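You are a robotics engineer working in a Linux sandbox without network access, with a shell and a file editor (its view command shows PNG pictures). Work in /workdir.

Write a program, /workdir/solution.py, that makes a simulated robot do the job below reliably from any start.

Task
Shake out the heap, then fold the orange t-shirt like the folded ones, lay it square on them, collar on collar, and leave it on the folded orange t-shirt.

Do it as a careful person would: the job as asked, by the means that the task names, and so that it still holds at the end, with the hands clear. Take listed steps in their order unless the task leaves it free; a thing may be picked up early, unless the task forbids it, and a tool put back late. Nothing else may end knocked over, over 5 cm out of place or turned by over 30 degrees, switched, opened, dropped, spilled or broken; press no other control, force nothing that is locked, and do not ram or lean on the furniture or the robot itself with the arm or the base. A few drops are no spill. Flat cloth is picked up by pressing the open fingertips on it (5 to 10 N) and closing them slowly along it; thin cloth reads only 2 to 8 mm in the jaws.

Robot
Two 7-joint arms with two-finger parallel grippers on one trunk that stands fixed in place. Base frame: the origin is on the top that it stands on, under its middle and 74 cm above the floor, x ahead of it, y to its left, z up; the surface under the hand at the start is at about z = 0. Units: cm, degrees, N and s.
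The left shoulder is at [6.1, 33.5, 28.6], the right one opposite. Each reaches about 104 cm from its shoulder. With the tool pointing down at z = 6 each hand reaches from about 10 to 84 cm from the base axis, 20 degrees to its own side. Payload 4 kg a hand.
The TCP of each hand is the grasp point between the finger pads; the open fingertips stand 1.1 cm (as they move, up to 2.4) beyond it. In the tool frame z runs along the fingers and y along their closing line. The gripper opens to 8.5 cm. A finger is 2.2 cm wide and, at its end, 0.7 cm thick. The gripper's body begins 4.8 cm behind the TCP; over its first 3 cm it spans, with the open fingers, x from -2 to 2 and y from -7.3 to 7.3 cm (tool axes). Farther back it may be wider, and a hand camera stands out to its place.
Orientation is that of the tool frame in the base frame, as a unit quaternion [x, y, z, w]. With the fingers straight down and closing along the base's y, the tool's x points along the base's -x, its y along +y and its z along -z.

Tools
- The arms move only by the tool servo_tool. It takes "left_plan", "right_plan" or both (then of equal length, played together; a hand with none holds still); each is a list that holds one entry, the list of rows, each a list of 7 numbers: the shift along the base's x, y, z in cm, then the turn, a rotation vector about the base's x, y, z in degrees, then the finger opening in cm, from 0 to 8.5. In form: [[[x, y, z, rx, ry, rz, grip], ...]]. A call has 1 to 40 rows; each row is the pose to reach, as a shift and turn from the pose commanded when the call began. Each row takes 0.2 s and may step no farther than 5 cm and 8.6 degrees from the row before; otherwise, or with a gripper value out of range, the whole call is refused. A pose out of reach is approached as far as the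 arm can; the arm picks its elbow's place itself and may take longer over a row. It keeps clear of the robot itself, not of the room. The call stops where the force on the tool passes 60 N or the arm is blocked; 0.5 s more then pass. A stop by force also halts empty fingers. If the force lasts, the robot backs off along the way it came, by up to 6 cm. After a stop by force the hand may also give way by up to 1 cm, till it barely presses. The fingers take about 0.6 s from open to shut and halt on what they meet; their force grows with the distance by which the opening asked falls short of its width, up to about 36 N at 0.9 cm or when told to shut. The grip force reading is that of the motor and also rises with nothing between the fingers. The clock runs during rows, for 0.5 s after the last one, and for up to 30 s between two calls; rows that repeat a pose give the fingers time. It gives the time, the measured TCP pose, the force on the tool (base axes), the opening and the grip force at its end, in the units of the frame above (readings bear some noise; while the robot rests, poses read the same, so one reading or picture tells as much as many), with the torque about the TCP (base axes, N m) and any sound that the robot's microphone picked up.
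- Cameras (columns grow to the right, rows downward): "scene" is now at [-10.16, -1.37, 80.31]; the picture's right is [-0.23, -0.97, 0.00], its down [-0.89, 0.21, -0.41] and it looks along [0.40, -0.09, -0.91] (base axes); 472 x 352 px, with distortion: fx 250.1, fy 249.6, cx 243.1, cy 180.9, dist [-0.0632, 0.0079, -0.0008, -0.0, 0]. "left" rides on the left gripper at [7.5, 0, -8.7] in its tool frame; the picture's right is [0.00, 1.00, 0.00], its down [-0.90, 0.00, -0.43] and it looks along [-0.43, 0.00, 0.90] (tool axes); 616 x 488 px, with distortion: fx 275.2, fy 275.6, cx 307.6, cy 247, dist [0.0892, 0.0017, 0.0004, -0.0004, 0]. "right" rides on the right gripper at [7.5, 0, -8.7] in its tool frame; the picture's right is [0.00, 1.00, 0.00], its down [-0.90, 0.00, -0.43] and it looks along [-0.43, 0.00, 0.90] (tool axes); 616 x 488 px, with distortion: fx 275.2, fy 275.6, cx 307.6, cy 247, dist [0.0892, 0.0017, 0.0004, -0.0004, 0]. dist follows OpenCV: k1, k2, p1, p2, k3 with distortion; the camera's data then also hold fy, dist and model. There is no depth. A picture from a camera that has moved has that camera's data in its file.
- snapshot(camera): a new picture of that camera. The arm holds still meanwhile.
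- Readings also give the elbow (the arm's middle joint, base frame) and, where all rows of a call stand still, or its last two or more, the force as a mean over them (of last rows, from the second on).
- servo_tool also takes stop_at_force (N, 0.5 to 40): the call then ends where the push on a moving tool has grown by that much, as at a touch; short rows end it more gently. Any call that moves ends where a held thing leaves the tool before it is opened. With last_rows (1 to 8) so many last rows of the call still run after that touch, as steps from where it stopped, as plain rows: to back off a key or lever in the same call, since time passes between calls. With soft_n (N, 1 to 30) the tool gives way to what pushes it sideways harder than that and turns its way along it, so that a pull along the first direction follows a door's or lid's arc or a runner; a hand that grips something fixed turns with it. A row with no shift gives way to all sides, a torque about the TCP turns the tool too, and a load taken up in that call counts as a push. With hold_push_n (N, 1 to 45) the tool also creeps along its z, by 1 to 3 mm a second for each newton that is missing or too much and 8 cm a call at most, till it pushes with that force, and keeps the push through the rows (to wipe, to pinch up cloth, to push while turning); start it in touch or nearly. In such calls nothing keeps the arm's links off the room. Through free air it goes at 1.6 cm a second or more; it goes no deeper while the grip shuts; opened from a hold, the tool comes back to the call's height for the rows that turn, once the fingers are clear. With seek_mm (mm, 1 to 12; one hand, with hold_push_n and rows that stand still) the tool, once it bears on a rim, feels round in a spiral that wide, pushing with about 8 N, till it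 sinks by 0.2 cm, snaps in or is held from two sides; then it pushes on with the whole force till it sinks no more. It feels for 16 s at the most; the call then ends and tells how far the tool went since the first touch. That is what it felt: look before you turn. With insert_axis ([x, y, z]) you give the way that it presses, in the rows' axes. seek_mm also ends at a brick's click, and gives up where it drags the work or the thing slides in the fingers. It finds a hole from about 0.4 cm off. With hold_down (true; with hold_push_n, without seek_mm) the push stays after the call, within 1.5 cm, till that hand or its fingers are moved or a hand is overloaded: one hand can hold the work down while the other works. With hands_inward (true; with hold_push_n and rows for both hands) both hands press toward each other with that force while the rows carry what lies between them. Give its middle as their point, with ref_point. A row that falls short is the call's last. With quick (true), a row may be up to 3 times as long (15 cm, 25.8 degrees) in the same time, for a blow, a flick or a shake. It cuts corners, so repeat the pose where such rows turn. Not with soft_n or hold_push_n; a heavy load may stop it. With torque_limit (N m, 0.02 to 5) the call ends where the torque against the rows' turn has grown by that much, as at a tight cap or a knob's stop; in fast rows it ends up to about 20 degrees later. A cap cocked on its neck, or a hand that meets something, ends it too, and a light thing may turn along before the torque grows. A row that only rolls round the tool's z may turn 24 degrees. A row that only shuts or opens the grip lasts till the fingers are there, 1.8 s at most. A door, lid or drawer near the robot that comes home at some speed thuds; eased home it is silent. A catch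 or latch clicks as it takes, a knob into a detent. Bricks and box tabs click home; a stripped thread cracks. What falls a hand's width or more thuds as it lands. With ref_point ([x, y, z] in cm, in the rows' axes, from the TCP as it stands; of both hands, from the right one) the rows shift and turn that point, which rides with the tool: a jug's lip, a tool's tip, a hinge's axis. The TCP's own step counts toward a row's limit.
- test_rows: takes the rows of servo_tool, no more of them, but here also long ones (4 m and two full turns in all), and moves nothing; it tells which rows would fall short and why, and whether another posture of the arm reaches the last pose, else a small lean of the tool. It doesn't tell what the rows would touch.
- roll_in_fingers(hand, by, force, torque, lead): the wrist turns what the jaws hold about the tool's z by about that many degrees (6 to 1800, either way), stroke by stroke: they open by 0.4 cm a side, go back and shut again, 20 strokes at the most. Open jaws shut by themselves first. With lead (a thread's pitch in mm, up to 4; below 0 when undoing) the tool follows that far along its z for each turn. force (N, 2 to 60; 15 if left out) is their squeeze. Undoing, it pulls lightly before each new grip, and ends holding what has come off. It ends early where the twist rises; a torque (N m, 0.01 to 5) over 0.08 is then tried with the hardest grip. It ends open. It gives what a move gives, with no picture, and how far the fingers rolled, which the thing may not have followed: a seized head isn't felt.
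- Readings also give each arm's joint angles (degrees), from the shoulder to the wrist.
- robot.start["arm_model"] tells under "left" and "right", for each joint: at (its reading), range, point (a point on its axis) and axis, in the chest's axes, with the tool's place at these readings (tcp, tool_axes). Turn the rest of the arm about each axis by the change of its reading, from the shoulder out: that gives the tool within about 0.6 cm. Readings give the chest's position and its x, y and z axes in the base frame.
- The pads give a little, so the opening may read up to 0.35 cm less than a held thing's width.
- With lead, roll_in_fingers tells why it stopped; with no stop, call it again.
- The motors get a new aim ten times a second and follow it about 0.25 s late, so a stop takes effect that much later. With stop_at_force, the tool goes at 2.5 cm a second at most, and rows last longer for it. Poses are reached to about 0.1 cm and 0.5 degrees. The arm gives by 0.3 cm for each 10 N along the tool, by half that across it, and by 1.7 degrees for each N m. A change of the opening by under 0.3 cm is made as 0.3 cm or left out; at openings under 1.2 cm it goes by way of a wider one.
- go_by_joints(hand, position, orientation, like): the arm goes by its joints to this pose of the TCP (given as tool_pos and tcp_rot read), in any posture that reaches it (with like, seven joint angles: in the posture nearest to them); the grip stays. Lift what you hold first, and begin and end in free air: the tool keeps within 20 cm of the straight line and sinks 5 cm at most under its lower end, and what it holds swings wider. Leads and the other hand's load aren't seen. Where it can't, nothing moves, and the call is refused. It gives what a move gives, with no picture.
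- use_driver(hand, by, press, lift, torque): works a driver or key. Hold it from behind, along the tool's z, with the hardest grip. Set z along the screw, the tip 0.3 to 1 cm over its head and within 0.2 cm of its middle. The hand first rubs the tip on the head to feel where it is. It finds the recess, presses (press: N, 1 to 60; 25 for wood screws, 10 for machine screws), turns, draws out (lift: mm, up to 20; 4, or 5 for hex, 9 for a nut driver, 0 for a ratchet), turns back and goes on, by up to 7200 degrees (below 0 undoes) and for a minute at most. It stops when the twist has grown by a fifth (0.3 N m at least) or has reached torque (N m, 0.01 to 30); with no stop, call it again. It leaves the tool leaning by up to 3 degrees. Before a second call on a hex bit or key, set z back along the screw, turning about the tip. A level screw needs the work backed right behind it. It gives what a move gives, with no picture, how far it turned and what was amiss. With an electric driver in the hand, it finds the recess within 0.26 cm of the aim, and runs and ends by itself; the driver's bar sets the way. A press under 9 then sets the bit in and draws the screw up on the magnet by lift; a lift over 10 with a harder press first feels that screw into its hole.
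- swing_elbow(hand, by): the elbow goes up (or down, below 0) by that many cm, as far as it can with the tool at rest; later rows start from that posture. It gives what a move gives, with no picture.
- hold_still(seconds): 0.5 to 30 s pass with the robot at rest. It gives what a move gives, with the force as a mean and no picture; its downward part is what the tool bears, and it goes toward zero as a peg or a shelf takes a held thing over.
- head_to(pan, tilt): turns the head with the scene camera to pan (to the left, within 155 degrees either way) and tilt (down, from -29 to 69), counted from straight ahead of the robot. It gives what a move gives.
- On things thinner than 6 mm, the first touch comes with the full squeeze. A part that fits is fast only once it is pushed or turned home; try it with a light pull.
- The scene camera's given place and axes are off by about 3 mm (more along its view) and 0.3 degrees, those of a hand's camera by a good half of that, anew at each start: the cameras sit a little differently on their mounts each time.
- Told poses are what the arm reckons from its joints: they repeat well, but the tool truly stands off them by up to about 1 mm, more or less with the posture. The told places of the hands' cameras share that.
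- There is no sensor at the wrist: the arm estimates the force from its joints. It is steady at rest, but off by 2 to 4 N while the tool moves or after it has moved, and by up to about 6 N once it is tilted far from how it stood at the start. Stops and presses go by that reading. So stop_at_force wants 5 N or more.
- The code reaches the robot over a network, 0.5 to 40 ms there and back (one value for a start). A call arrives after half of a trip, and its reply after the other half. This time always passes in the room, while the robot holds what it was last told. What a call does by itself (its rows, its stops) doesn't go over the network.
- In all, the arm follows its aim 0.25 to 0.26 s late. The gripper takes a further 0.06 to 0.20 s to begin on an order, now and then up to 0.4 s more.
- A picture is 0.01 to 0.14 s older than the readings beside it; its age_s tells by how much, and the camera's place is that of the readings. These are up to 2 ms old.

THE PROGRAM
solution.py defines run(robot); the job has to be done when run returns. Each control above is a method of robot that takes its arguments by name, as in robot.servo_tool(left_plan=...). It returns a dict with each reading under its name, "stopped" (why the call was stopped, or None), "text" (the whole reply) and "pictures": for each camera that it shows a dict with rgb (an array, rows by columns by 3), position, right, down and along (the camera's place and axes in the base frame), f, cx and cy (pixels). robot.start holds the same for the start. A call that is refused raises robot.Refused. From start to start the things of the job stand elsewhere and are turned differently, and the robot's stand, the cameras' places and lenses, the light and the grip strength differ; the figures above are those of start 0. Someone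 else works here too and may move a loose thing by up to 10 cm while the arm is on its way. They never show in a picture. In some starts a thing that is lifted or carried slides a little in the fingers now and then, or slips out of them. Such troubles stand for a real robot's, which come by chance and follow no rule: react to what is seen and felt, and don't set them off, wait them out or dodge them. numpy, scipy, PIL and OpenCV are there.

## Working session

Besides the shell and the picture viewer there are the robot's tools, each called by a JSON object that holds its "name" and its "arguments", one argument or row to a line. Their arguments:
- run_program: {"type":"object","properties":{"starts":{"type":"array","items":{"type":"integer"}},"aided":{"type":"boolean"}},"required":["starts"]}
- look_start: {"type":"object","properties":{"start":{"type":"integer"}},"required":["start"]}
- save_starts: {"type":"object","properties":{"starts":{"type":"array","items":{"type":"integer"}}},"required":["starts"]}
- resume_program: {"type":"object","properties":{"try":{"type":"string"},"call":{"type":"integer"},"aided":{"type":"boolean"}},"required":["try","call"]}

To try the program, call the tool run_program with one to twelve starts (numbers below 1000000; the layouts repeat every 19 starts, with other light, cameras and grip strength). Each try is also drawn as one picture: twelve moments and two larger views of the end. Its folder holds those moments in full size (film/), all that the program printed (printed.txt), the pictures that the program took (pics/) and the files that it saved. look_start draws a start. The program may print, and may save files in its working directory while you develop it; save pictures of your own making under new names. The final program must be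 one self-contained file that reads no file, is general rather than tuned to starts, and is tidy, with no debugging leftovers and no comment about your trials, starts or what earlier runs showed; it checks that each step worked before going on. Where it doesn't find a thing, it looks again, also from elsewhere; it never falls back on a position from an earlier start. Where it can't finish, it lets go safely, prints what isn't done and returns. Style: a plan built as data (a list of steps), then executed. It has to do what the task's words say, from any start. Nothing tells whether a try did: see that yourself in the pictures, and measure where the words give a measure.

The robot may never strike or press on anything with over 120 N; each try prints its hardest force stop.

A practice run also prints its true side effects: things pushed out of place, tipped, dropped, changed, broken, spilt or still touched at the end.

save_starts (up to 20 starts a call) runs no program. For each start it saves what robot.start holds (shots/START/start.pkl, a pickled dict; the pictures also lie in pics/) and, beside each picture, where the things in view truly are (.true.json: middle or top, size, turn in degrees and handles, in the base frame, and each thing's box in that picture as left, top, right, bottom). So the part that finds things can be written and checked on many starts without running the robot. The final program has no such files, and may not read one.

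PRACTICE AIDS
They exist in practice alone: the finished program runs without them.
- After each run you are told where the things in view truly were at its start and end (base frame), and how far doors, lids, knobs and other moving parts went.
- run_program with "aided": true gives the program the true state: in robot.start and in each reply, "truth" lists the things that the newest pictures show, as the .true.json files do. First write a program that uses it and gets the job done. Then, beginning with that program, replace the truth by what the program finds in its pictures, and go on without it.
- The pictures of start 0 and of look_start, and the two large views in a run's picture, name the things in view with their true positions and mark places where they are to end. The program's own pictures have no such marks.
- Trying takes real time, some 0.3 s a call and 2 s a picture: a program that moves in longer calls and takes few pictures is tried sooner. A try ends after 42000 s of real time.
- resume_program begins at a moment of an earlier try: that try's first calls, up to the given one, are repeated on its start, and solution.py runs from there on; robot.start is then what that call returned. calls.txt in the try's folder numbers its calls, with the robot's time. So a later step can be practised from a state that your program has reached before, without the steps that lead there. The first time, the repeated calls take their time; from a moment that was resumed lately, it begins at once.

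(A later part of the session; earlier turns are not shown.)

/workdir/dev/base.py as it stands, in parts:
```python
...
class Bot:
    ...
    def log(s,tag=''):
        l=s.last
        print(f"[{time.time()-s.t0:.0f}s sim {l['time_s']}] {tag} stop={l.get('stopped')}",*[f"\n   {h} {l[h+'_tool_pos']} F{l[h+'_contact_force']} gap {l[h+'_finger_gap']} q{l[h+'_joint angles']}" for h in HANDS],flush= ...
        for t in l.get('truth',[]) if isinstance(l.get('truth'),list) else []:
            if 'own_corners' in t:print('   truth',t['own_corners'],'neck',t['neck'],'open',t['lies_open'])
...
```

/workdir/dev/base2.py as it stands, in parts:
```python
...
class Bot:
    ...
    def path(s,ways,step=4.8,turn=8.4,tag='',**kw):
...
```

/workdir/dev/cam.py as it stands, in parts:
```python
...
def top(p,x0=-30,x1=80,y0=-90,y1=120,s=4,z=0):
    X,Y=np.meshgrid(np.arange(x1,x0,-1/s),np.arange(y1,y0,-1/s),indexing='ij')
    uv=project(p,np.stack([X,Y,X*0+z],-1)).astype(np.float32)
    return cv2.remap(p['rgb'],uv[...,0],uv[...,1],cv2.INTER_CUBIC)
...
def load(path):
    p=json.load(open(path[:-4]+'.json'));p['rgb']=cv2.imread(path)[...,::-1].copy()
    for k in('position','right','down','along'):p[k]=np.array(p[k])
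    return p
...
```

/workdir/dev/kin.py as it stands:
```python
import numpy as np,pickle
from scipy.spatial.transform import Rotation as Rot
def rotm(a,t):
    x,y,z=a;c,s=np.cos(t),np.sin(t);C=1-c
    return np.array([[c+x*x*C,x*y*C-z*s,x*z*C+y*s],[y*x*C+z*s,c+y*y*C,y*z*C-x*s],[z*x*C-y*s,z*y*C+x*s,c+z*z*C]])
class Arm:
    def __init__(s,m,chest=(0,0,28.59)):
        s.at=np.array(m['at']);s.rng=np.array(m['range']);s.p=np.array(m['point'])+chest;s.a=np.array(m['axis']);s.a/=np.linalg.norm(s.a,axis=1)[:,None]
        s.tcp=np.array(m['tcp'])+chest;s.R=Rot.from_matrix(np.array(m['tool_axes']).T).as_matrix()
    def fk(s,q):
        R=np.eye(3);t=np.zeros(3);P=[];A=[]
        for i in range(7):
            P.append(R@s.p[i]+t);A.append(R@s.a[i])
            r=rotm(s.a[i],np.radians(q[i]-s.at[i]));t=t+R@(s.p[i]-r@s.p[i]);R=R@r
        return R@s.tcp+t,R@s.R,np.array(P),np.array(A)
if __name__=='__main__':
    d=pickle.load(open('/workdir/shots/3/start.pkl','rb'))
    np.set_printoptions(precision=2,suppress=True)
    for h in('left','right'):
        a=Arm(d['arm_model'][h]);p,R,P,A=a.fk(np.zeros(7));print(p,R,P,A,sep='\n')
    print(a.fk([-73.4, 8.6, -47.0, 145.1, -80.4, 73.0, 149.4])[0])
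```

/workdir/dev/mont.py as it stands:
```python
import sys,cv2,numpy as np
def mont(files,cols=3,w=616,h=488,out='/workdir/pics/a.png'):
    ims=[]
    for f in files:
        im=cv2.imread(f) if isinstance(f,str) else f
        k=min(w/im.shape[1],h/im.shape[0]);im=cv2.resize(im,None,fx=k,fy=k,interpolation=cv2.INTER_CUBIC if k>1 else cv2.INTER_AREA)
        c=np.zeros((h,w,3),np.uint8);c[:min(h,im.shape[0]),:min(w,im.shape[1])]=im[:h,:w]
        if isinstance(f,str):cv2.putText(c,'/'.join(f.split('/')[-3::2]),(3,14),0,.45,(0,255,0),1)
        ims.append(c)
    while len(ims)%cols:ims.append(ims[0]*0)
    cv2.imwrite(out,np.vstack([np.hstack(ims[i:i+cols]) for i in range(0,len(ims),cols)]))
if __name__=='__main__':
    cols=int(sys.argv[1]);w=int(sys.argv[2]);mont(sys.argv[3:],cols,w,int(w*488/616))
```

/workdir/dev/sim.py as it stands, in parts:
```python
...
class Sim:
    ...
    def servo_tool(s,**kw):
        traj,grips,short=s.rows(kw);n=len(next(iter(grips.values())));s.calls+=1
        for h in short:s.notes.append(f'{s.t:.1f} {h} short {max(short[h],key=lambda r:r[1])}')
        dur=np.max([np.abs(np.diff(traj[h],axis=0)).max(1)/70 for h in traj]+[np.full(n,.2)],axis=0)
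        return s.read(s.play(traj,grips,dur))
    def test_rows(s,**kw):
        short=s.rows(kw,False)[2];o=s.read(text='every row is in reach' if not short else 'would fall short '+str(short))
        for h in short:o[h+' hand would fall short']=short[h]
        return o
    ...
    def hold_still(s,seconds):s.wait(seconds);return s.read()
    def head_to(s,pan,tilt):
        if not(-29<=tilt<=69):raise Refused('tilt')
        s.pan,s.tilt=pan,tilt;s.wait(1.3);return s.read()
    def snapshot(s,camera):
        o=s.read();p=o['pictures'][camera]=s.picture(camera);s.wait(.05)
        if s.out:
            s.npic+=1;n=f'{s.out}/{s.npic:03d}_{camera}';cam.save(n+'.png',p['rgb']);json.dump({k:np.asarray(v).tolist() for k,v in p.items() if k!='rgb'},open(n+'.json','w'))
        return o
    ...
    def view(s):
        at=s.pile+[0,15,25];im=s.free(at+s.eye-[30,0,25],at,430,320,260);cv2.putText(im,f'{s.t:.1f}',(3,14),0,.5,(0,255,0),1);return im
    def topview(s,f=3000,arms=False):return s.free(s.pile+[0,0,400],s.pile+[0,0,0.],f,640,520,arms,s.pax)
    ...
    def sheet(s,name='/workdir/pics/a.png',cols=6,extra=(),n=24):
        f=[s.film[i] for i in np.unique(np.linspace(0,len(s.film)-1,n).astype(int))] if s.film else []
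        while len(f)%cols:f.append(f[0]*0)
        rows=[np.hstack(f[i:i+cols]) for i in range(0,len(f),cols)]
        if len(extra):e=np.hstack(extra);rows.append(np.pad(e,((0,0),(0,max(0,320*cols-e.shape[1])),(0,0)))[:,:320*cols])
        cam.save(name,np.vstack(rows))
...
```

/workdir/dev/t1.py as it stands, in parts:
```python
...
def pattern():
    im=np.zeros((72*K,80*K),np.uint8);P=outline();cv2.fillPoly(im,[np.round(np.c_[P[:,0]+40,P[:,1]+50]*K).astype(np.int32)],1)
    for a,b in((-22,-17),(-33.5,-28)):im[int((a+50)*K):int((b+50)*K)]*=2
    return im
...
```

View /workdir/pics/a.png

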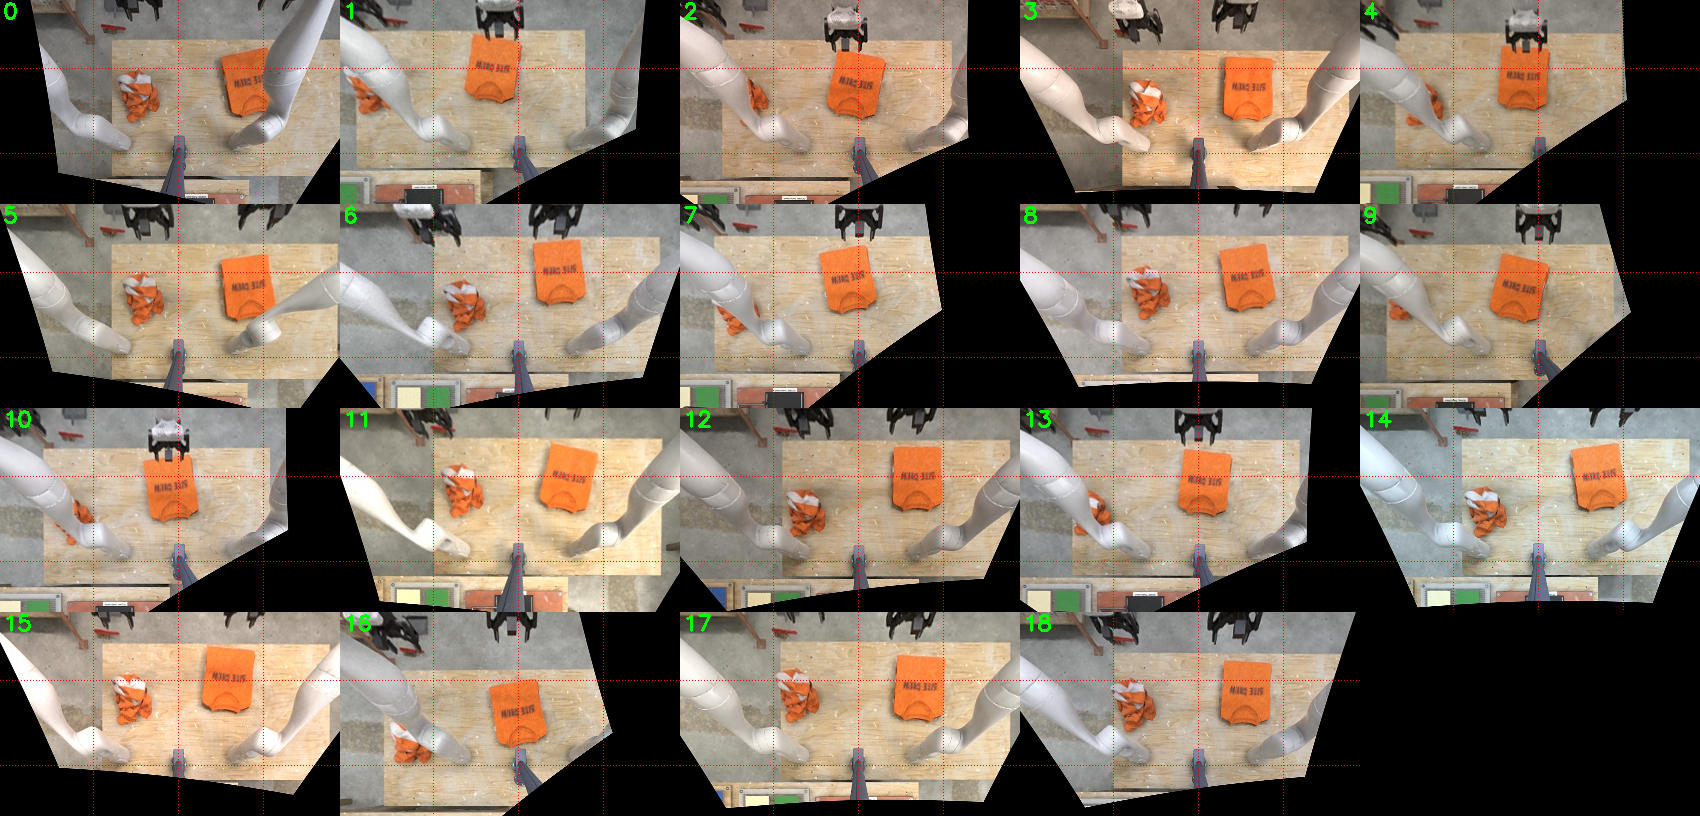

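```bash
cd /workdir
cat > /tmp/cs.py <<'E'
import sys;sys.path.insert(0,'/workdir/dev')
import cam,numpy as np,cv2,json,mont
np.set_printoptions(precision=2,suppress=True,linewidth=200)
ims=[]
for k in range(20):
  s=f'{k:2d}'
  for c in('scene','left','right'):
    p=cam.load(f'shots/{k}/pics/000_{c}.png')
    im=cam.top(p,12,55,-35,35,2).astype(np.float32);v=im.sum(-1)>150;L=np.log(im+4);a=L[...,0]-L[...,1];b=L[...,1]-L[...,2]
    o=(a>.35)&(b>.3);w=v&~o
    s+=f' | {c[0]} wood {np.median(a[w]):.2f} {np.median(b[w]):.2f} sd {np.subtract(*np.percentile(b[w],[84,16]))/2:.2f} V{np.median(im[w][:,0]):.0f}'
    if o.sum()>200:s+=f' or {np.median(a[o]):.2f} {np.median(b[o]):.2f}'
    else:s+=' '*13
    if c=='scene':
        im=cam.top(p,78,88,-30,30,2).astype(np.float32);v=im.sum(-1)>150;L=np.log(im+4);a=L[...,0]-L[...,1];b=L[...,1]-L[...,2]
        s+=f' fl {np.median(a[v]):.2f} {np.median(b[v]):.2f}' if v.any() else ' '*13
  print(s)
E
python3 /tmp/cs.py 2>/dev/null; python3 dev/mont.py 4 420 runs/007_start3/pics/{043_scene,044_left,045_right,051_left}.png runs/006_start3/pics/*_scene.png; ls runs/006_start3/pics/*.png runs/004*/pics/*.png | tr '\n' ' '
```

```text
 0 | s wood 0.10 0.16 sd 0.05 V169 or 0.67 0.62 fl 0.00 0.01 | l wood 0.14 0.19 sd 0.05 V184 or 0.70 0.63 | r wood 0.09 0.16 sd 0.04 V170 or 0.67 0.82
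 1 | s wood 0.08 0.16 sd 0.04 V188 or 0.61 0.72 fl -0.02 0.01 | l wood 0.09 0.12 sd 0.05 V178 or 0.61 0.65 | r wood 0.08 0.15 sd 0.04 V200 or 0.60 0.72
 2 | s wood 0.18 0.21 sd 0.05 V198 or 0.75 0.81 fl 0.08 0.06 | l wood 0.14 0.20 sd 0.04 V206              | r wood 0.11 0.16 sd 0.05 V197 or 0.68 0.78
 3 | s wood 0.20 0.25 sd 0.05 V199 or 0.71 0.78 fl 0.10 0.12 | l wood 0.12 0.21 sd 0.05 V192 or 0.67 0.64 | r wood 0.13 0.25 sd 0.04 V179 or 0.65 0.83
 4 | s wood 0.12 0.20 sd 0.04 V178 or 0.68 0.81 fl 0.02 0.05 | l wood 0.10 0.16 sd 0.04 V209              | r wood 0.13 0.19 sd 0.05 V207 or 0.68 0.82
 5 | s wood 0.12 0.21 sd 0.05 V197 or 0.68 0.68 fl 0.01 0.07 | l wood 0.13 0.21 sd 0.05 V194 or 0.68 0.67 | r wood 0.08 0.20 sd 0.05 V194 or 0.66 0.84
 6 | s wood 0.09 0.14 sd 0.04 V198 or 0.63 0.65 fl -0.01 0.00 | l wood 0.06 0.10 sd 0.05 V204 or 0.61 0.54 | r wood 0.11 0.14 sd 0.05 V183 or 0.65 0.71
 7 | s wood 0.10 0.16 sd 0.04 V202 or 0.63 0.73 fl 0.00 0.02 | l wood 0.07 0.11 sd 0.04 V224 or 0.50 0.54 | r wood 0.08 0.15 sd 0.04 V220 or 0.59 0.73
 8 | s wood 0.12 0.16 sd 0.04 V207 or 0.67 0.63 fl 0.02 0.02 | l wood 0.12 0.16 sd 0.05 V230 or 0.65 0.58 | r wood 0.14 0.18 sd 0.04 V179 or 0.68 0.75
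 9 | s wood 0.11 0.20 sd 0.05 V182 or 0.68 0.80 fl 0.01 0.06 | l wood 0.13 0.17 sd 0.03 V193              | r wood 0.19 0.23 sd 0.05 V195 or 0.76 0.90
10 | s wood 0.10 0.14 sd 0.04 V209 or 0.64 0.68 fl -0.01 -0.01 | l wood 0.10 0.15 sd 0.05 V222 or 0.52 0.50 | r wood 0.10 0.16 sd 0.05 V227 or 0.64 0.75
11 | s wood 0.13 0.23 sd 0.05 V231 or 0.63 0.76 fl 0.03 0.10 | l wood 0.11 0.20 sd 0.06 V182 or 0.67 0.64 | r wood 0.12 0.21 sd 0.05 V187 or 0.70 0.86
12 | s wood 0.13 0.20 sd 0.05 V188 or 0.70 0.69 fl 0.03 0.06 | l wood 0.09 0.17 sd 0.05 V189 or 0.67 0.64 | r wood 0.08 0.19 sd 0.05 V175 or 0.66 0.84
13 | s wood 0.09 0.13 sd 0.04 V198 or 0.64 0.72 fl -0.01 0.00 | l wood 0.13 0.19 sd 0.04 V206              | r wood 0.08 0.15 sd 0.05 V206 or 0.64 0.77
14 | s wood 0.02 0.10 sd 0.04 V204 or 0.56 0.57 fl -0.08 -0.03 | l wood 0.09 0.13 sd 0.04 V223 or 0.62 0.54 | r wood 0.10 0.15 sd 0.04 V219 or 0.63 0.73
15 | s wood 0.17 0.21 sd 0.04 V243 or 0.66 0.68 fl 0.07 0.08 | l wood 0.13 0.18 sd 0.06 V228 or 0.64 0.53 | r wood 0.11 0.19 sd 0.04 V197 or 0.61 0.72
16 | s wood 0.11 0.19 sd 0.05 V202 or 0.68 0.79 fl 0.00 0.03 | l wood 0.12 0.21 sd 0.05 V181 or 0.64 0.67 | r wood 0.14 0.22 sd 0.04 V191 or 0.69 0.85
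17 | s wood 0.12 0.20 sd 0.04 V213 or 0.66 0.71 fl 0.02 0.07 | l wood 0.09 0.18 sd 0.04 V221 or 0.61 0.62 | r wood 0.07 0.17 sd 0.04 V245 or 0.48 0.73
18 | s wood 0.09 0.13 sd 0.04 V194 or 0.64 0.69 fl -0.01 0.00 | l wood 0.11 0.17 sd 0.04 V227 or 0.63 0.60 | r wood 0.10 0.17 sd 0.04 V240 or 0.58 0.73
19 | s wood 0.11 0.19 sd 0.05 V182 or 0.68 0.67 fl 0.01 0.05 | l wood 0.14 0.20 sd 0.04 V197 or 0.67 0.66 | r wood 0.15 0.21 sd 0.05 V215 or 0.71 0.87
runs/004_start0/pics/000_left.png runs/004_start0/pics/000_right.png runs/004_start0/pics/000_scene.png runs/004_start0/pics/005_left.png runs/004_start0/pics/007_left.png runs/004_start0/pics/010_left.png runs/004_start0/pics/013_right.png runs/004_start0/pics/015_scene.png runs/004_start0/pics/016_right.png runs/004_start3/pics/000_left.png runs/004_start3/pics/000_right.png runs/004_start3/pics/000_scene.png runs/004_start3/pics/005_left.png runs/004_start3/pics/007_left.png runs/004_start3/pics/010_left.png runs/004_start3/pics/013_right.png runs/004_start3/pics/015_scene.png runs/004_start3/pics/016_right.png runs/004_start5/pics/000_left.png runs/004_start5/pics/000_right.png runs/004_start5/pics/000_scene.png runs/004_start5/pics/005_left.png runs/004_start5/pics/007_left.png runs/004_start5/pics/010_left.png runs/004_start5/pics/013_right.png runs/004_start5/pics/015_scene.png runs/004_start5/pics/016_right.png runs/004_start8/pics/000_left.png runs/004_start8/pics/000_right.png runs/004_start8/pics/000_scene.png runs/004_start8/pics/005_left.png runs/004_start8/pics/007_left.png runs/004_start8/pics/010_left.png runs/004_start8/pics/013_right.png runs/004_start8/pics/015_scene.png runs/004_start8/pics/016_right.png runs/006_start3/pics/018_right.png runs/006_start3/pics/022_right.png runs/006_start3/pics/026_right.png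 runs/006_start3/pics/029_scene.png runs/006_start3/pics/031_scene.png runs/006_start3/pics/034_scene.png 
```

View /workdir/pics/a.png

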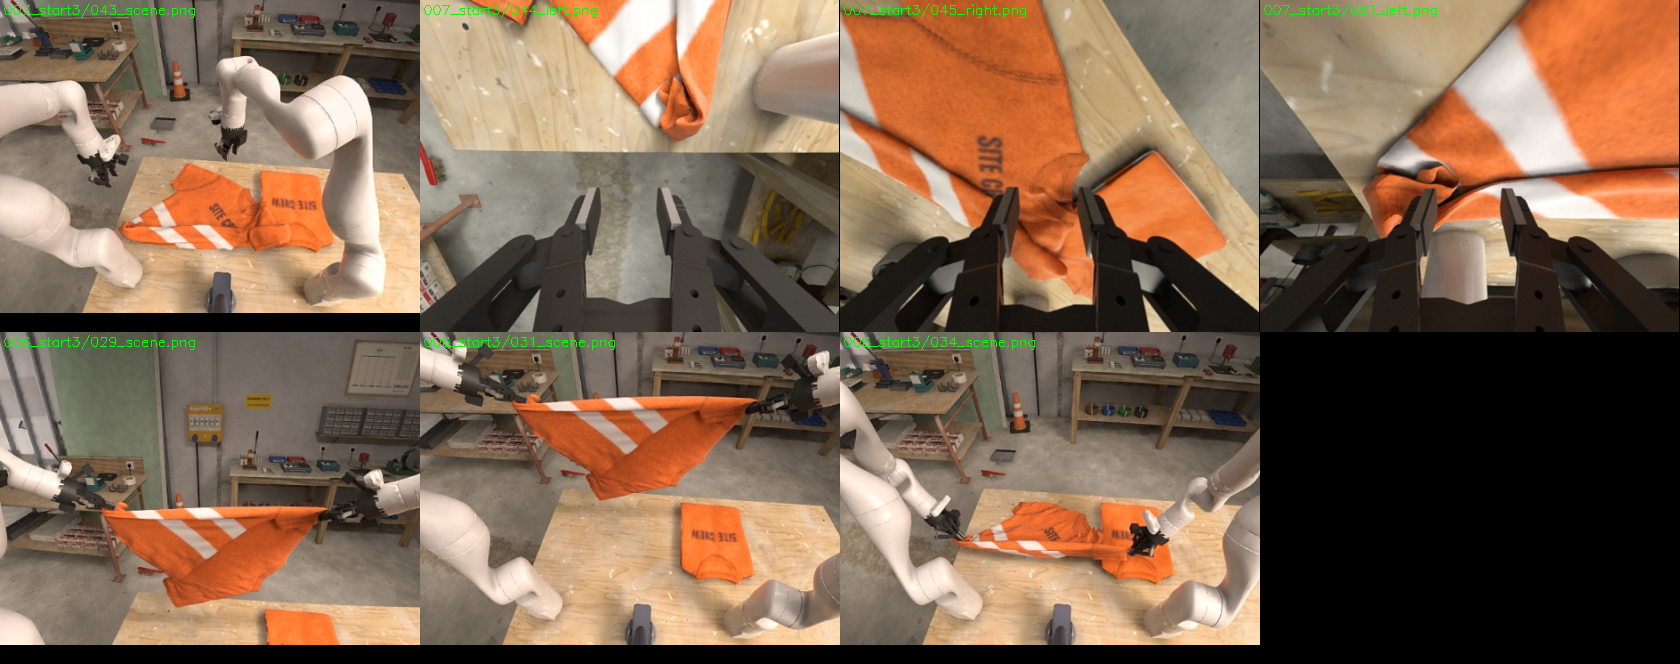

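```bash
cd /workdir; cat runs/006_start3/printed.txt | cut -c1-170 | tail -60; sed -n 1,25p dev/cloth.py | cut -c1-260; cat runs/007_start3/calls.txt | cut -c1-140 | tail -12
```

```text
wall 1798681625.0954974
{'stopped': None, 'text': 'right hand would fall short: row 1 (row 1: joint 4 at its end (1 is at the shoulder); short by 16.4 cm and 0.0 degrees; no clear posture reache
TEST every row is in reach
[127s sim 35.0] path stop=None 
   left [50.04, 15.02, 84.97] F[2.7, -0.7, -0.4] gap 0.4 q[-53.9, -24.1, -34.5, 73.6, -60.1, 44.4, 33.7] 
   right [42.08, 4.8, 22.98] F[-0.9, -1.8, -3.7] gap 8.52 q[-13.3, 42.5, -39.8, 125.4, -102.6, 40.0, 170.2]
   truth [[55.8, 14.4, 87.0], [53.4, 17.1, 48.6], [42.8, 16.3, 16.9], [53.8, 18.3, 33.4]] neck [49.4, 10.3, 24.3] open 0.07
   truth [[55.8, 14.4, 87.0], [53.4, 17.1, 48.6], [42.8, 16.3, 16.9], [53.8, 18.3, 33.5]] neck [49.4, 10.3, 24.3] open 0.07
[221s sim 37.8] path stop=None 
   left [50.05, 15.01, 84.97] F[2.4, -0.6, -0.6] gap 0.4 q[-53.9, -24.1, -34.6, 73.6, -60.0, 44.4, 33.7] 
   right [42.84, 16.78, 18.69] F[-0.7, -1.1, -3.8] gap 0.32 q[14.2, 47.4, -25.1, 116.0, -121.2, 44.2, 175.4]
   truth [[55.8, 14.4, 87.0], [53.4, 17.2, 48.6], [43.1, 19.3, 17.0], [54.2, 18.7, 33.5]] neck [48.3, 12.9, 24.0] open 0.06
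   truth [[55.8, 14.4, 87.0], [53.4, 17.2, 48.6], [43.1, 19.3, 17.0], [54.2, 18.7, 33.5]] neck [48.3, 12.9, 24.0] open 0.06
66.69449302603626
[314s sim 41.8] path stop=None 
   left [48.01, 39.8, 54.98] F[0.9, -4.8, 0.2] gap 0.4 q[-38.8, 7.5, 6.8, 76.1, -53.8, 98.6, 85.3] 
   right [47.95, -26.64, 55.08] F[-1.2, 2.7, -3.4] gap 0.32 q[-22.4, -3.0, 2.9, 86.7, -50.4, 82.6, 72.8]
   truth [[52.4, 36.0, 53.2], [45.8, 19.2, 26.7], [49.1, -25.1, 52.7], [48.5, 18.9, 9.9]] neck [49.9, -12.9, 27.9] open 0.11
   truth [[52.4, 36.0, 53.2], [45.9, 19.2, 26.6], [49.1, -25.1, 52.7], [48.6, 18.9, 9.9]] neck [49.8, -12.9, 27.9] open 0.11
[359s sim 43.1] head stop=None 
   left [48.0, 39.8, 54.99] F[0.9, -4.7, 0.2] gap 0.4 q[-38.8, 7.5, 6.8, 76.1, -53.8, 98.6, 85.3] 
   right [47.97, -26.6, 55.03] F[-0.8, 2.0, -3.4] gap 0.32 q[-22.4, -2.9, 2.8, 86.7, -50.3, 82.6, 72.8]
   truth [[52.4, 36.0, 53.2], [45.8, 19.3, 26.6], [49.1, -25.0, 52.7], [48.5, 19.0, 9.8]] neck [49.6, -12.9, 27.9] open 0.11
   truth [[52.4, 36.0, 53.2], [45.8, 19.3, 26.6], [49.1, -25.0, 52.7], [48.5, 19.0, 9.8]] neck [49.6, -12.9, 27.9] open 0.11
[578s sim 46.3] path stop=None 
   left [27.94, 42.08, 9.99] F[1.1, -3.1, 0.2] gap 0.4 q[-37.0, 29.7, 4.3, 122.7, -18.5, 54.6, 148.1] 
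   right [27.97, -24.72, 9.98] F[-0.2, 2.3, -2.7] gap 0.32 q[-14.1, 24.5, -3.3, 136.3, -35.6, 40.8, 134.5]
   truth [[29.3, 37.9, 6.6], [38.5, 21.9, 0.2], [27.4, -24.1, 7.1], [48.6, 19.4, 0.1]] neck [41.9, -10.8, 0.2] open 0.39
   truth [[29.3, 37.9, 6.6], [38.5, 21.9, 0.2], [27.4, -24.1, 7.1], [48.6, 19.4, 0.1]] neck [41.9, -10.8, 0.2] open 0.39
wall 1798682206.4563084
import numpy as np,cv2
from scipy.spatial import Delaunay
from jit import jit
HALF=[(0,16.3),(4,17),(8,19),(9.6,17.4),(21.7,12.5),(36.9,2.9),(30.1,-10.1),(25,-9.3),(24,-17),(24,-47),(0,-47)]
def outline():return np.array(HALF[:-1]+[(-u,v) for u,v in HALF[-2:0:-1]],float)
def mesh(h=1.6):
    P=outline();B=[]
    for a,b in zip(P,np.roll(P,-1,0)):
        n=max(1,round(np.linalg.norm(b-a)/h));B+=[a+(b-a)*i/n for i in range(n)]
    rs=np.random.RandomState(0);c=P.astype(np.float32)
    G=[(u+(j%2)*h/2+rs.uniform(-.12,.12)*h,v+rs.uniform(-.12,.12)*h) for j,v in enumerate(np.arange(-47,20,h*.866)) for u in np.arange(-40,40,h)]
    U=np.array(B+[g for g in G if cv2.pointPolygonTest(c,g,True)>.6*h])
    T=Delaunay(U).simplices
    def ar(t):a,b=U[t[1]]-U[t[0]],U[t[2]]-U[t[0]];return(a[0]*b[1]-a[1]*b[0])/2
    T=np.array([t if ar(t)>0 else t[::-1] for t in T if abs(ar(t))>.1 and cv2.pointPolygonTest(c,tuple(U[t].mean(0)),True)>0.05],np.int64)
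    E={}
    for t in T:
        for k in range(3):E.setdefault(tuple(sorted((t[k],t[(k+1)%3]))),[]).append((t[k],t[(k+1)%3],t[(k+2)%3]))
    Ed=np.array(list(E),np.int64);Ed=Ed[rs.permutation(len(Ed))]
    Bd=np.array([(v[0][2],v[1][2],v[0][0],v[0][1]) for v in E.values() if len(v)==2],np.int64)
    kb=np.array([np.sum((U[b[2]]-U[b[3]])**2)/(abs(ar(b[[0,2,3]]))+abs(ar(b[[1,2,3]]))) for b in Bd])
    return U,T,Ed,np.linalg.norm(U[Ed[:,0]]-U[Ed[:,1]],axis=1),Bd,kb,sum(ar(t) for t in T)/len(U)
@jit
def broad(x:'V',v:'V',U:'V',n:'i',T:'I',nt:'i',head:'I',nxt:'I',P:'I',S:'F',mx:'i',th:'f',dt:'f'):
    cs=2.0
49 66.7 s snapshot
50 66.7 s test_rows
51 74.4 s servo_tool
52 74.4 s snapshot
53 74.5 s test_rows
54 75.5 s servo_tool
55 75.5 s snapshot
56 75.6 s snapshot
57 75.6 s test_rows
58 80.6 s servo_tool
59 81.8 s head_to
60 81.8 s snapshot
```

```bash
mkdir -p /workdir/dev/old; cd /workdir; cat > dev/sol.py <<'E'
"""Shake out a heaped t-shirt, fold it like those on the pile and lay it square on them.

The shirt is brought into both hands by its hem corners, shaken and laid open, front up. It is then
lifted by its middle and laid down doubled, and at last lifted along one side and laid on the pile
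in an S, which turns both sides under. Lengths are in cm.
"""
import time  #D
from collections import namedtuple

import cv2
import numpy as np
from scipy.spatial.transform import Rotation

HANDS = ("left", "right")
SIDE = {"left": 1, "right": -1}
OTHER = {"left": "right", "right": "left"}
AHEAD, LEFT, UP = np.eye(3)
HAND_LENGTH = 31.0                       # from the wrist to the TCP
WRIST_REACH = (29.0, 68.0)               # from the shoulder, with a margin
HAND_CAMERA = np.array([7.5, 0.0, -8.7])
PINCH_GAP = 4.5
EMPTY_GAP = 0.1

# The shirt's pattern: u toward its left sleeve, v toward its collar, from the middle of the print.
HALF_OUTLINE = [(0, 16.3), (4, 17), (8, 19), (9.6, 17.4), (21.7, 12.5), (36.9, 2.9), (30.1, -10.1),
                (25, -9.3), (24, -17), (24, -47)]
STRIPES = [(-22, -17), (-33.5, -28)]
PRINT_SIZE = (10.3, 2.3)                 # half its width and height
HEM_CORNER = np.array([24.0, -47.0])
COLLAR_TIP = np.array([8.0, 19.0])
SIDE_FOLD = 13.75
CROSS_FOLD = -17.3
PILE_HEIGHT = 3.7
PATTERN_CORNER = np.array([-60.0, -70.0])
PATTERN_SCALE = 4                        # pixels per cm
BARE, CLOTH, STRIPE, PRINT = range(4)

MAX_ROUNDS = 5

Pose = namedtuple("Pose", "point rot grip", defaults=(None, None, None))


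class Setback(Exception):
    """A step did not work; the shirt has to be taken up afresh."""


def note(*a):  #D
    print(*[np.round(x, 2).tolist() if isinstance(x, (np.ndarray, float)) else x for x in a], flush=True)  #D


def unit(vector):
    return np.asarray(vector, float) / np.linalg.norm(vector)


def level(vector):
    return np.asarray(vector, float) * (1, 1, 0)


def turned(vector, degrees):
    return Rotation.from_euler("z", degrees, degrees=True).apply(vector)


class Frame(namedtuple("Frame", "origin u v")):
    """A plane in the room, with the axes of the shirt's pattern."""

    def at(self, u, v, up=0.0):
        return self.origin + np.multiply.outer(u, self.u) + np.multiply.outer(v, self.v) + up * UP

    def grid(self, us, vs):
        return self.at(*np.meshgrid(us, vs))

    def place_of(self, point):
        return np.stack([(point - self.origin) @ self.u, (point - self.origin) @ self.v], -1)


# ---------------------------------------------------------------- seeing

def draw_pattern(half_width=99.0, bottom=-99.0):
    """The flat shirt as a map of BARE, CLOTH, STRIPE and PRINT, cut off at the given folds."""
    outline = np.array(HALF_OUTLINE + [(-u, v) for u, v in HALF_OUTLINE[:0:-1]])
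    image = np.zeros((110 * PATTERN_SCALE, 120 * PATTERN_SCALE), np.uint8)
    cv2.fillPoly(image, [np.round((outline - PATTERN_CORNER) * PATTERN_SCALE).astype(np.int32)], CLOTH)
    v, u = np.indices(image.shape) / PATTERN_SCALE + PATTERN_CORNER[::-1, None, None]
    for low, high in STRIPES:
        image[(v > low) & (v < high) & (image > 0)] = STRIPE
    image[(abs(u) < PRINT_SIZE[0]) & (abs(v) < PRINT_SIZE[1])] = PRINT
    image[(abs(u) > half_width) | (v < bottom)] = BARE
    return image


OPEN = draw_pattern()
DOUBLED = draw_pattern(bottom=CROSS_FOLD)
FOLDED = draw_pattern(SIDE_FOLD, CROSS_FOLD)


def pattern_at(pattern, places):
    index = np.round((places - PATTERN_CORNER) * PATTERN_SCALE).astype(int)
    return pattern[index[..., 1].clip(0, pattern.shape[0] - 1), index[..., 0].clip(0, pattern.shape[1] - 1)]


def colours(picture, points):
    """What the picture shows at a 2-D array of points in the room; black outside its view."""
    ray = points - picture["position"]
    depth = np.maximum(ray @ picture["along"], 1e-3)
    x, y = ray @ picture["right"] / depth, ray @ picture["down"] / depth
    k1, k2, p1, p2, k3 = picture["dist"]
    r = np.minimum(x * x + y * y, 3)
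    gain = 1 + r * (k1 + r * (k2 + r * k3))
    column = (x * gain + 2 * p1 * x * y + p2 * (r + 2 * x * x)) * picture["f"] + picture["cx"]
    row = (y * gain + 2 * p2 * x * y + p1 * (r + 2 * y * y)) * picture["fy"] + picture["cy"]
    column[r >= 3] = -9
    return cv2.remap(picture["rgb"], column.astype(np.float32), row.astype(np.float32),
                     cv2.INTER_LINEAR).astype(np.float32)


def is_orange(rgb):
    red, green, blue = np.moveaxis(rgb + 4, -1, 0)
    return (red > 1.42 * green) & (green > 1.3 * blue) & (red > 60)


def evidence(rgb):
    """1 where orange cloth shows, -1 where something else does, 0 where it is dark or out of view."""
    return np.where(is_orange(rgb), 1, np.where(rgb[..., 0] > 85, -1, 0)).astype(np.float32)


def over_pile(pile, points, margin):
    u, v = np.moveaxis(pile.place_of(points), -1, 0)
    return (abs(u) < SIDE_FOLD + margin) & (v > CROSS_FOLD - margin) & (v < COLLAR_TIP[1] + margin)


def before_pile(pile, picture, points, margin=2.5):
    """Which of the points have the pile behind them, as the picture's camera sees them."""
    ray = points - picture["position"]
    reach = (PILE_HEIGHT / 2 - picture["position"][2]) / np.minimum(ray[..., 2], -1e-3)
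    return over_pile(pile, picture["position"] + ray * reach[..., None], margin)


def match(picture, pattern, guess, centre, half, slack, turns, pile=None, scale=2):
    """Shift and turn a level frame till the window centre +- half of the pattern fits the picture.

    Gives the frame and the share of the window that agrees less the share that does not.
    """
    us, vs = (np.arange(-size * scale, size * scale + 1) / scale for size in half)
    kinds = pattern_at(pattern, np.stack(np.meshgrid(us, vs), -1) + centre)
    wanted = np.choose(kinds, [-1, 1, -1, 0]).astype(np.float32)
    us, vs = (np.arange(-(size + slack) * scale, (size + slack) * scale + 1) / scale for size in half)
    best = (guess, -1.0)
    for degrees in turns:
        window = Frame(guess.at(*centre), turned(guess.u, degrees), turned(guess.v, degrees))
        points = window.grid(us, vs)
        seen = evidence(colours(picture, points))
        if pile is not None:
            seen[before_pile(pile, picture, points, 1.5) & (seen > 0)] = 0
        fits = cv2.GaussianBlur(cv2.matchTemplate(seen, wanted, cv2.TM_CCORR), (3, 3), 0) / abs(wanted).sum()
        _, score, _, spot = cv2.minMaxLoc(fits)
        if score > best[1]:
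            best = (window._replace(origin=window.at(*(np.array(spot) / scale - slack - centre))), score)
    return best


def match_pile(picture, guess, slack, turn):
    centre, half = np.array([0.0, 1.0]), (18, 22)
    rough, _ = match(picture, FOLDED, guess, centre, half, slack, range(-turn, turn + 1, 5), scale=1)
    return match(picture, FOLDED, rough, centre, half, 2, np.arange(-3.5, 3.6, 0.7), scale=4)


def loose_cloth(picture, pile, centre, half, scale):
    """The largest stretch of orange beside the pile: its mask, and the table point of each pixel."""
    xs, ys = (np.arange(-size, size, 1 / scale) for size in half)
    points = Frame(level(centre) + 0.5 * UP, AHEAD, LEFT).grid(xs, ys)
    mask = is_orange(colours(picture, points)) & ~before_pile(pile, picture, points)
    mask = cv2.morphologyEx(mask.astype(np.uint8), cv2.MORPH_OPEN, np.ones((scale, scale), np.uint8))
    _, parts = cv2.connectedComponents(cv2.dilate(mask, np.ones((7 * scale, 7 * scale), np.uint8)))
    sizes = np.bincount(parts[mask > 0], minlength=2)
    return mask * (parts == max(1, sizes.argmax())), points


def outer_corner(mask, points, scale, outward, sharpness, inset):
    """A point just inside the corner of the mask that stands out most in the given direction."""
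    outlines, _ = cv2.findContours(mask.astype(np.uint8), cv2.RETR_EXTERNAL, cv2.CHAIN_APPROX_NONE)
    inside = points[cv2.distanceTransform(mask.astype(np.uint8), cv2.DIST_L2, 5) > inset * scale]
    if not len(inside):
        return None
    corners, merits = [], []
    for outline in outlines:
        if cv2.contourArea(outline) > 12 * scale ** 2:
            rim = points[outline[:, 0, 1], outline[:, 0, 0]]
            bend = (np.roll(rim, 3 * scale, 0) + np.roll(rim, -3 * scale, 0)) / 2 - rim
            merit = rim @ outward + sharpness * np.linalg.norm(bend, axis=1)
            corners.append(rim[merit.argmax()])
            merits.append(merit.max())
    if not corners:
        return None
    return level(inside[np.linalg.norm(inside - corners[np.argmax(merits)], axis=1).argmin()])


def hanging_tip(pictures, top):
    """The point to grip just over the lowest tip of what hangs from top, from two views of it."""
    offsets = np.arange(-15.0, 15.1)
    x, y = (a.ravel() for a in np.meshgrid(offsets, offsets))
    heights = np.arange(6.0, top[2] - 25, 0.7)
    points = level(top) + np.stack(np.broadcast_arrays(x, y, heights[:, None]), -1)
    solid = np.logical_and.reduce([is_orange(colours(picture, points)) for picture in pictures])
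    filled = solid.sum(1) >= 2
    runs = np.flatnonzero(np.convolve(filled, np.ones(8), "valid") == 8)
    if not len(runs):
        return None
    near_tip = slice(runs[0] + 1, runs[0] + 4)
    return level(points[near_tip][solid[near_tip]].mean(0)) + UP * (heights[runs[0]] + 2.0)


def flap_places(ends, span, side, along, depth):
    """The pattern's places on one of the two flaps that hang from the line between the held ends."""
    line = (ends[1] - ends[0]) / span
    down = side * unit([-line[1], line[0]])
    return ends[0] + along[..., None] * line + depth[..., None] * down


def hanging_look(ends, span, side, along, depth):
    """What shows of a shirt so held, with the given side's flap in front; and where that flap is."""
    near, far = (pattern_at(OPEN, flap_places(ends, span, k, along, depth)) for k in (side, -side))
    return np.where(near != BARE, near, far), near != BARE


def read_hold(picture, pile, left, right):
    """Which places of the pattern the two hands hold, and how well that explains the picture."""
    span = np.linalg.norm(right - left)
    plane = Frame(left, unit(right - left), -UP)
    along, depth = np.meshgrid(np.arange(-14, span + 14, 1.25), np.arange(0, 70, 1.25))
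    points = plane.at(along, depth)
    seen = is_orange(colours(picture, points))
    counts = ~(before_pile(pile, picture, points) & seen)
    along, depth, seen = along[counts], depth[counts], seen[counts]

    def merit(ends, side):
        kinds, _ = hanging_look(ends, span, side, along, depth)
        drawn = (kinds == CLOTH) | (kinds == PRINT)
        slack = np.linalg.norm(ends[1] - ends[0]) - span - 2
        return (drawn & seen).sum() / max(1, (drawn | seen).sum()) - 0.0006 * slack ** 2

    def refined(score, ends, side):
        for step in (3, 1.5, 0.75):
            for _ in range(5):
                tries = [ends + step * way.reshape(2, 2) for way in np.vstack([np.eye(4), -np.eye(4)])]
                scores = [merit(other, side) for other in tries]
                if max(scores) <= score:
                    break
                score, ends = max(scores), tries[np.argmax(scores)]
        return score, ends, side

    marks = [(22.5, -45.5), (12, -45.5), (34, 2), (30, -8), (20, 11), (7.5, 17), (0, 15), (22, -25)]
    pairs = [np.array([a, b], float) for a in marks for b in marks + [(-u, v) for u, v in marks if u]]
    seeds = [(merit(ends, side), ends, side) for ends in pairs for side in (1, -1)
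             if -8 < np.linalg.norm(ends[1] - ends[0]) - span < 14]
    if not seeds:
        return None, 0.0
    seeds.sort(key=lambda seed: -seed[0])
    score, ends, side = max((refined(*seed) for seed in seeds[:6]), key=lambda fit: fit[0])

    # The outline cannot tell a hold from its mirror image; the print, on the front alone, can.
    along, depth = np.meshgrid(np.arange(-14, span + 14, 0.33), np.arange(0, 70, 0.33))
    kinds, in_front = hanging_look(ends, span, side, along, depth)
    patch = kinds == PRINT
    if patch.any():
        front_shows = (in_front[patch].mean() > 0.3) == (side < 0)
        around = cv2.dilate(patch.astype(np.uint8), np.ones((15, 15), np.uint8)) > 0
        ink = (lettering(colours(picture, plane.at(along, depth))) & around).sum() / patch.sum()
        note("ink", float(ink), "patch", patch.sum() / 9, "side", side, front_shows)  #D
        if (ink > 0.1) != front_shows:
            ends = ends * (-1, 1)
    return dict(zip(HANDS, ends)), score


def lettering(rgb):
    """Thin marks that are darker and greyer than the orange cloth around them."""
    ground = cv2.morphologyEx(rgb[..., 0] - rgb[..., 2], cv2.MORPH_CLOSE, np.ones((7, 7), np.uint8))
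    bright = cv2.morphologyEx(rgb[..., 0], cv2.MORPH_CLOSE, np.ones((7, 7), np.uint8))
    dimmed = rgb[..., 0] / (bright + 1)
    faded = (rgb[..., 0] - rgb[..., 2]) / (ground + 1)
    return (ground > 0.5 * bright) & (dimmed < 0.8) & (faded < 0.9 * dimmed)


# ---------------------------------------------------------------- moving

def fingertip(gap):
    """How far the fingertips stand beyond the TCP."""
    return float(np.interp(gap, [0, 2, 4, 6, 8.5], [2.4, 2.33, 2.14, 1.8, 1.1]))


def tool_rotation(jaws, fingers):
    jaws = unit(jaws - fingers * (jaws @ fingers))
    return Rotation.from_matrix(np.stack([np.cross(jaws, fingers), jaws, fingers], 1))


class Arms:
    """Moves both hands through lists of poses and watches what they hold."""

    def __init__(self, robot):
        self.robot = robot
        self.state = robot.start
        self.shoulder = {h: np.array([6.05, 33.5 * SIDE[h], 28.6]) for h in HANDS}
        self.pose = {h: self.measured(h, 8.5) for h in HANDS}
        self.holding = set()
        self.t0 = time.time()  #D

    def measured(self, hand, grip):
        return Pose(np.array(self.state[hand + "_tool_pos"]), Rotation.from_quat(self.state[hand + "_tcp_rot"]), grip)

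    def tip(self, hand):
        pose = self.pose[hand]
        return pose.point + pose.rot.apply([0, 0, 1.0])

    def push(self, hand):
        return self.state[hand + "_contact_force"][2]

    def picture(self, camera):
        reply = self.robot.snapshot(camera=camera)
        self.log("snap " + camera, reply, True)  #D
        picture = dict(reply["pictures"][camera])
        picture.update({key: np.array(picture[key]) for key in ("position", "right", "down", "along")})
        return picture

    def log(self, tag, s, short=False):  #D
        t = [t for t in s.get("truth") or [] if "work" in t["name"]]  #D
        print(f"[{time.time() - self.t0:.0f}s sim {s['time_s']}] {tag} {(s.get('stopped') or '')[:100]}", *([] if short else [f"\n   {h[0]} {np.round(s[h + '_tool_pos'], 1).tolist()} F{s[h + '_contact_force']} gap {s[h + '_finger_gap']} q{np.round(s[h + '_joint angles']).astype(int).tolist()}" for h in HANDS]), *([f"T {t[0]['own_corners']} {t[0]['neck']} {t[0].get('lies_open')}"] if t and short else []), flush=True)  #D

    def aim(self, hand, point, fingers=-UP, camera=None, grip=None):
        """The pose at point whose fingers are as near to the given direction as the wrist allows."""
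        line = point - self.shoulder[hand]
        far, fingers = np.linalg.norm(line), unit(fingers)
        least, most = (np.arccos(np.clip((far ** 2 + HAND_LENGTH ** 2 - reach ** 2) / (2 * far * HAND_LENGTH), -1, 1))
                       for reach in WRIST_REACH)
        angle = np.clip(np.arccos(fingers @ line / far), least, most)
        fingers = unit(line) * np.cos(angle) + unit(fingers - line * (fingers @ line) / far ** 2) * np.sin(angle)
        camera = line - HAND_LENGTH * fingers if camera is None else camera
        return Pose(point, tool_rotation(np.cross(camera, UP), fingers), grip)

    def flat_rotation(self, hand, point, camera):
        """A rotation with both fingertips level at point, the camera as near as may be to that side."""
        options = []
        for turn in range(-90, 91, 10):
            facing = turned(unit(level(camera)), turn)
            for lean in range(-44, 45, 4):
                fingers = facing * np.sin(np.radians(lean)) - UP * np.cos(np.radians(lean))
                reach = [np.linalg.norm(point + UP * z - HAND_LENGTH * fingers - self.shoulder[hand]) for z in (2, 10)]
                strain = max(0, WRIST_REACH[0] - 1 - min(reach)) + max(0, max(reach) - WRIST_REACH[1] - 1)
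                options.append((abs(turn) + 1.5 * abs(lean) + 100 * strain, facing, fingers))
        _, facing, fingers = min(options, key=lambda option: option[0])
        return tool_rotation(np.cross(facing, UP), fingers)

    def move(self, *ways, pace=4.8, turn=8.4):
        """Go through the ways, each a dict of Poses by hand; it may set its own "pace" or "rows"."""
        hands = [h for h in HANDS if any(h in way for way in ways)]
        rows = [{h: self.pose[h] for h in hands}]
        for way in ways:
            old = rows[-1]
            new = {h: Pose(*(a if b is None else b for a, b in zip(old[h], way.get(h, Pose())))) for h in hands}
            spin = {h: (new[h].rot * old[h].rot.inv()).as_rotvec() for h in hands}
            count = int(np.ceil(max([way.get("rows", 1)]
                                    + [np.linalg.norm(new[h].point - old[h].point) / way.get("pace", pace) for h in hands]
                                    + [np.degrees(np.linalg.norm(spin[h])) / turn for h in hands])))
            rows += [{h: Pose(old[h].point + (new[h].point - old[h].point) * share,
                              Rotation.from_rotvec(spin[h] * share) * old[h].rot, new[h].grip) for h in hands}
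                     for share in np.arange(1, count + 1) / count]
        for first in range(1, len(rows), 40):
            self.play(rows[first:first + 40], quick=pace > 4.8 or turn > 8.4)

    def play(self, rows, quick):
        plans = {h + "_plan": [[[*map(float, row[h].point - self.pose[h].point),
                                 *map(float, (row[h].rot * self.pose[h].rot.inv()).as_rotvec(degrees=True)),
                                 float(row[h].grip)] for row in rows]] for h in rows[0]}
        t = self.robot.test_rows(**plans)["text"]  #D
        if "short" in t: print("TEST", t[:400])  #D
        self.state = self.robot.servo_tool(quick=quick, **plans)
        self.log(f"{len(rows)} rows", self.state)  #D
        miss = 0.0
        for hand, goal in rows[-1].items():
            reached = self.measured(hand, goal.grip)
            off = np.linalg.norm(reached.point - goal.point)
            there = off < 1 and (reached.rot * goal.rot.inv()).magnitude() < 0.06 and not self.state["stopped"]
            self.pose[hand] = goal if there else reached
            miss = max(miss, off)
            if goal.grip > 1:
                self.holding.discard(hand)
        lost = {h for h in self.holding if self.state[h + "_finger_gap"] < EMPTY_GAP}
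        self.holding -= lost
        if lost:
            raise Setback("the shirt slipped out of the fingers")
        if self.state["stopped"] or miss > 4:
            raise Setback(self.state["stopped"] or "a hand did not get to its place")

    def swift(self, *ways):
        self.move(*ways, pace=9, turn=15)

    def carry(self, *ways):
        self.move(*ways, pace=7, turn=12)

    def wait(self, seconds):
        self.state = self.robot.hold_still(seconds=seconds)

    def unwind(self):
        """Roll both wrists to the middle of their range."""
        rolls = {h: self.state[h + "_joint angles"][6] for h in HANDS}
        self.move(*[{h: Pose(rot=self.pose[h].rot * Rotation.from_euler("z", -rolls[h] * share, degrees=True))
                     for h in HANDS} for share in (0.5, 1)], turn=20)

    def overhead(self, hand, target, height):
        """The pose that puts this hand's camera over the target."""
        camera = unit(level(target - self.shoulder[hand]))
        point = level(target) + UP * (height - 9) - camera * 6
        rot = self.aim(hand, point, 0.18 * camera - UP).rot
        return self.aim(hand, level(target) + UP * height - rot.apply(HAND_CAMERA), 0.18 * camera - UP, grip=8.5)

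    def hover(self, hand, point, camera, height=20):
        """The pose over point from which the hand looks at it before it pinches there."""
        rot = self.flat_rotation(hand, point, camera)
        return self.aim(hand, point + UP * height, rot.apply(UP), np.cross(UP, rot.apply(LEFT)), PINCH_GAP)

    def pinch(self, spots):
        """Press the open fingertips on the cloth and close them along it; spots: point and camera side."""
        rots = {h: self.flat_rotation(h, *spots[h]) for h in spots}
        sunk = {h: 0.05 for h in spots}

        def touch(gap, up=0.0, **extra):
            return {**extra, **{h: Pose(spots[h][0] - rot.apply([0, 0, fingertip(gap)])
                                        + UP * (up - sunk[h] + abs(rot.apply(AHEAD)[2])), rot, gap)
                                for h, rot in rots.items()}}

        free = {h: self.push(h) for h in spots}
        self.swift(touch(PINCH_GAP, 7), touch(PINCH_GAP, 2, rows=1), touch(PINCH_GAP, pace=1.05))
        for _ in range(6):
            push = {h: self.push(h) - free[h] for h in spots}
            note("push", push)  #D
            if all(2.5 < force < 14 for force in push.values()):
                break
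            for hand, force in push.items():
                sunk[hand] += np.clip((8 - force) * 0.03, -1, 0.25)
            self.move(touch(PINCH_GAP))
        self.move(touch(3), touch(1.5), touch(0, 0.1))
        return self.took(*spots)

    def took(self, *hands):
        full = {h for h in hands if self.state[h + "_finger_gap"] > EMPTY_GAP}
        self.holding |= full
        return full == set(hands)

    def letting_go(self, hands, shift, gap=PINCH_GAP, start=None):
        """The ways that open these hands where they are and then draw them off the cloth."""
        start = start or self.pose
        return [{"rows": 3, **{h: Pose(grip=gap) for h in hands}},
                {"pace": 4.8, **{h: Pose(start[h].point + shift) for h in hands}}]


# ---------------------------------------------------------------- the job

class Job:
    """The steps of the job and what they hand on to each other."""

    def __init__(self, robot):
        self.arms = Arms(robot)
        self.pile = None                 # the frame of the pile's top shirt
        self.shirt = None                # the frame of the shirt while it lies spread
        self.hold = None                 # the places of the pattern that the hands hold

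    def beside_pile(self, x, offset):
        """The table point at this x that lies by offset to the left of the pile's middle line."""
        point = self.pile.at(offset, 0.0)
        return level(point + self.pile.v * (x - point[0]) / self.pile.v[0])

    def pair(self, x, y, z, span, lean=0.6, cameras=False, **extra):
        """Both hands side by side, span apart; with cameras, these face each other."""
        return {**extra, **{h: self.arms.aim(h, np.array([x, y + SIDE[h] * span / 2, z]),
                                             AHEAD * lean - LEFT * SIDE[h] * 0.35 - UP,
                                             -LEFT * SIDE[h] if cameras else None) for h in HANDS}}

    def find_pile(self):
        arms = self.arms
        arms.unwind()
        arms.swift({h: arms.overhead(h, np.array([40, 52.0 * SIDE[h], 0]), 55) for h in HANDS})
        anywhere = Frame(np.array([42, 0, PILE_HEIGHT]), LEFT, -AHEAD)
        for pan in (0, -30, 30):
            arms.robot.head_to(pan=pan, tilt=58)
            pile, score = match_pile(arms.picture("scene"), anywhere, 55, 30)
            note("pile", pile.origin, float(np.degrees(np.arctan2(-pile.u[0], pile.u[1]))), score)  #D
            if score > 0.75:
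                break
        else:
            raise Setback("the pile is not in sight")
        hand = "left" if pile.origin[1] > 30 else "right"
        arms.swift({hand: arms.overhead(hand, pile.at(0.0, 1.0), 58)})
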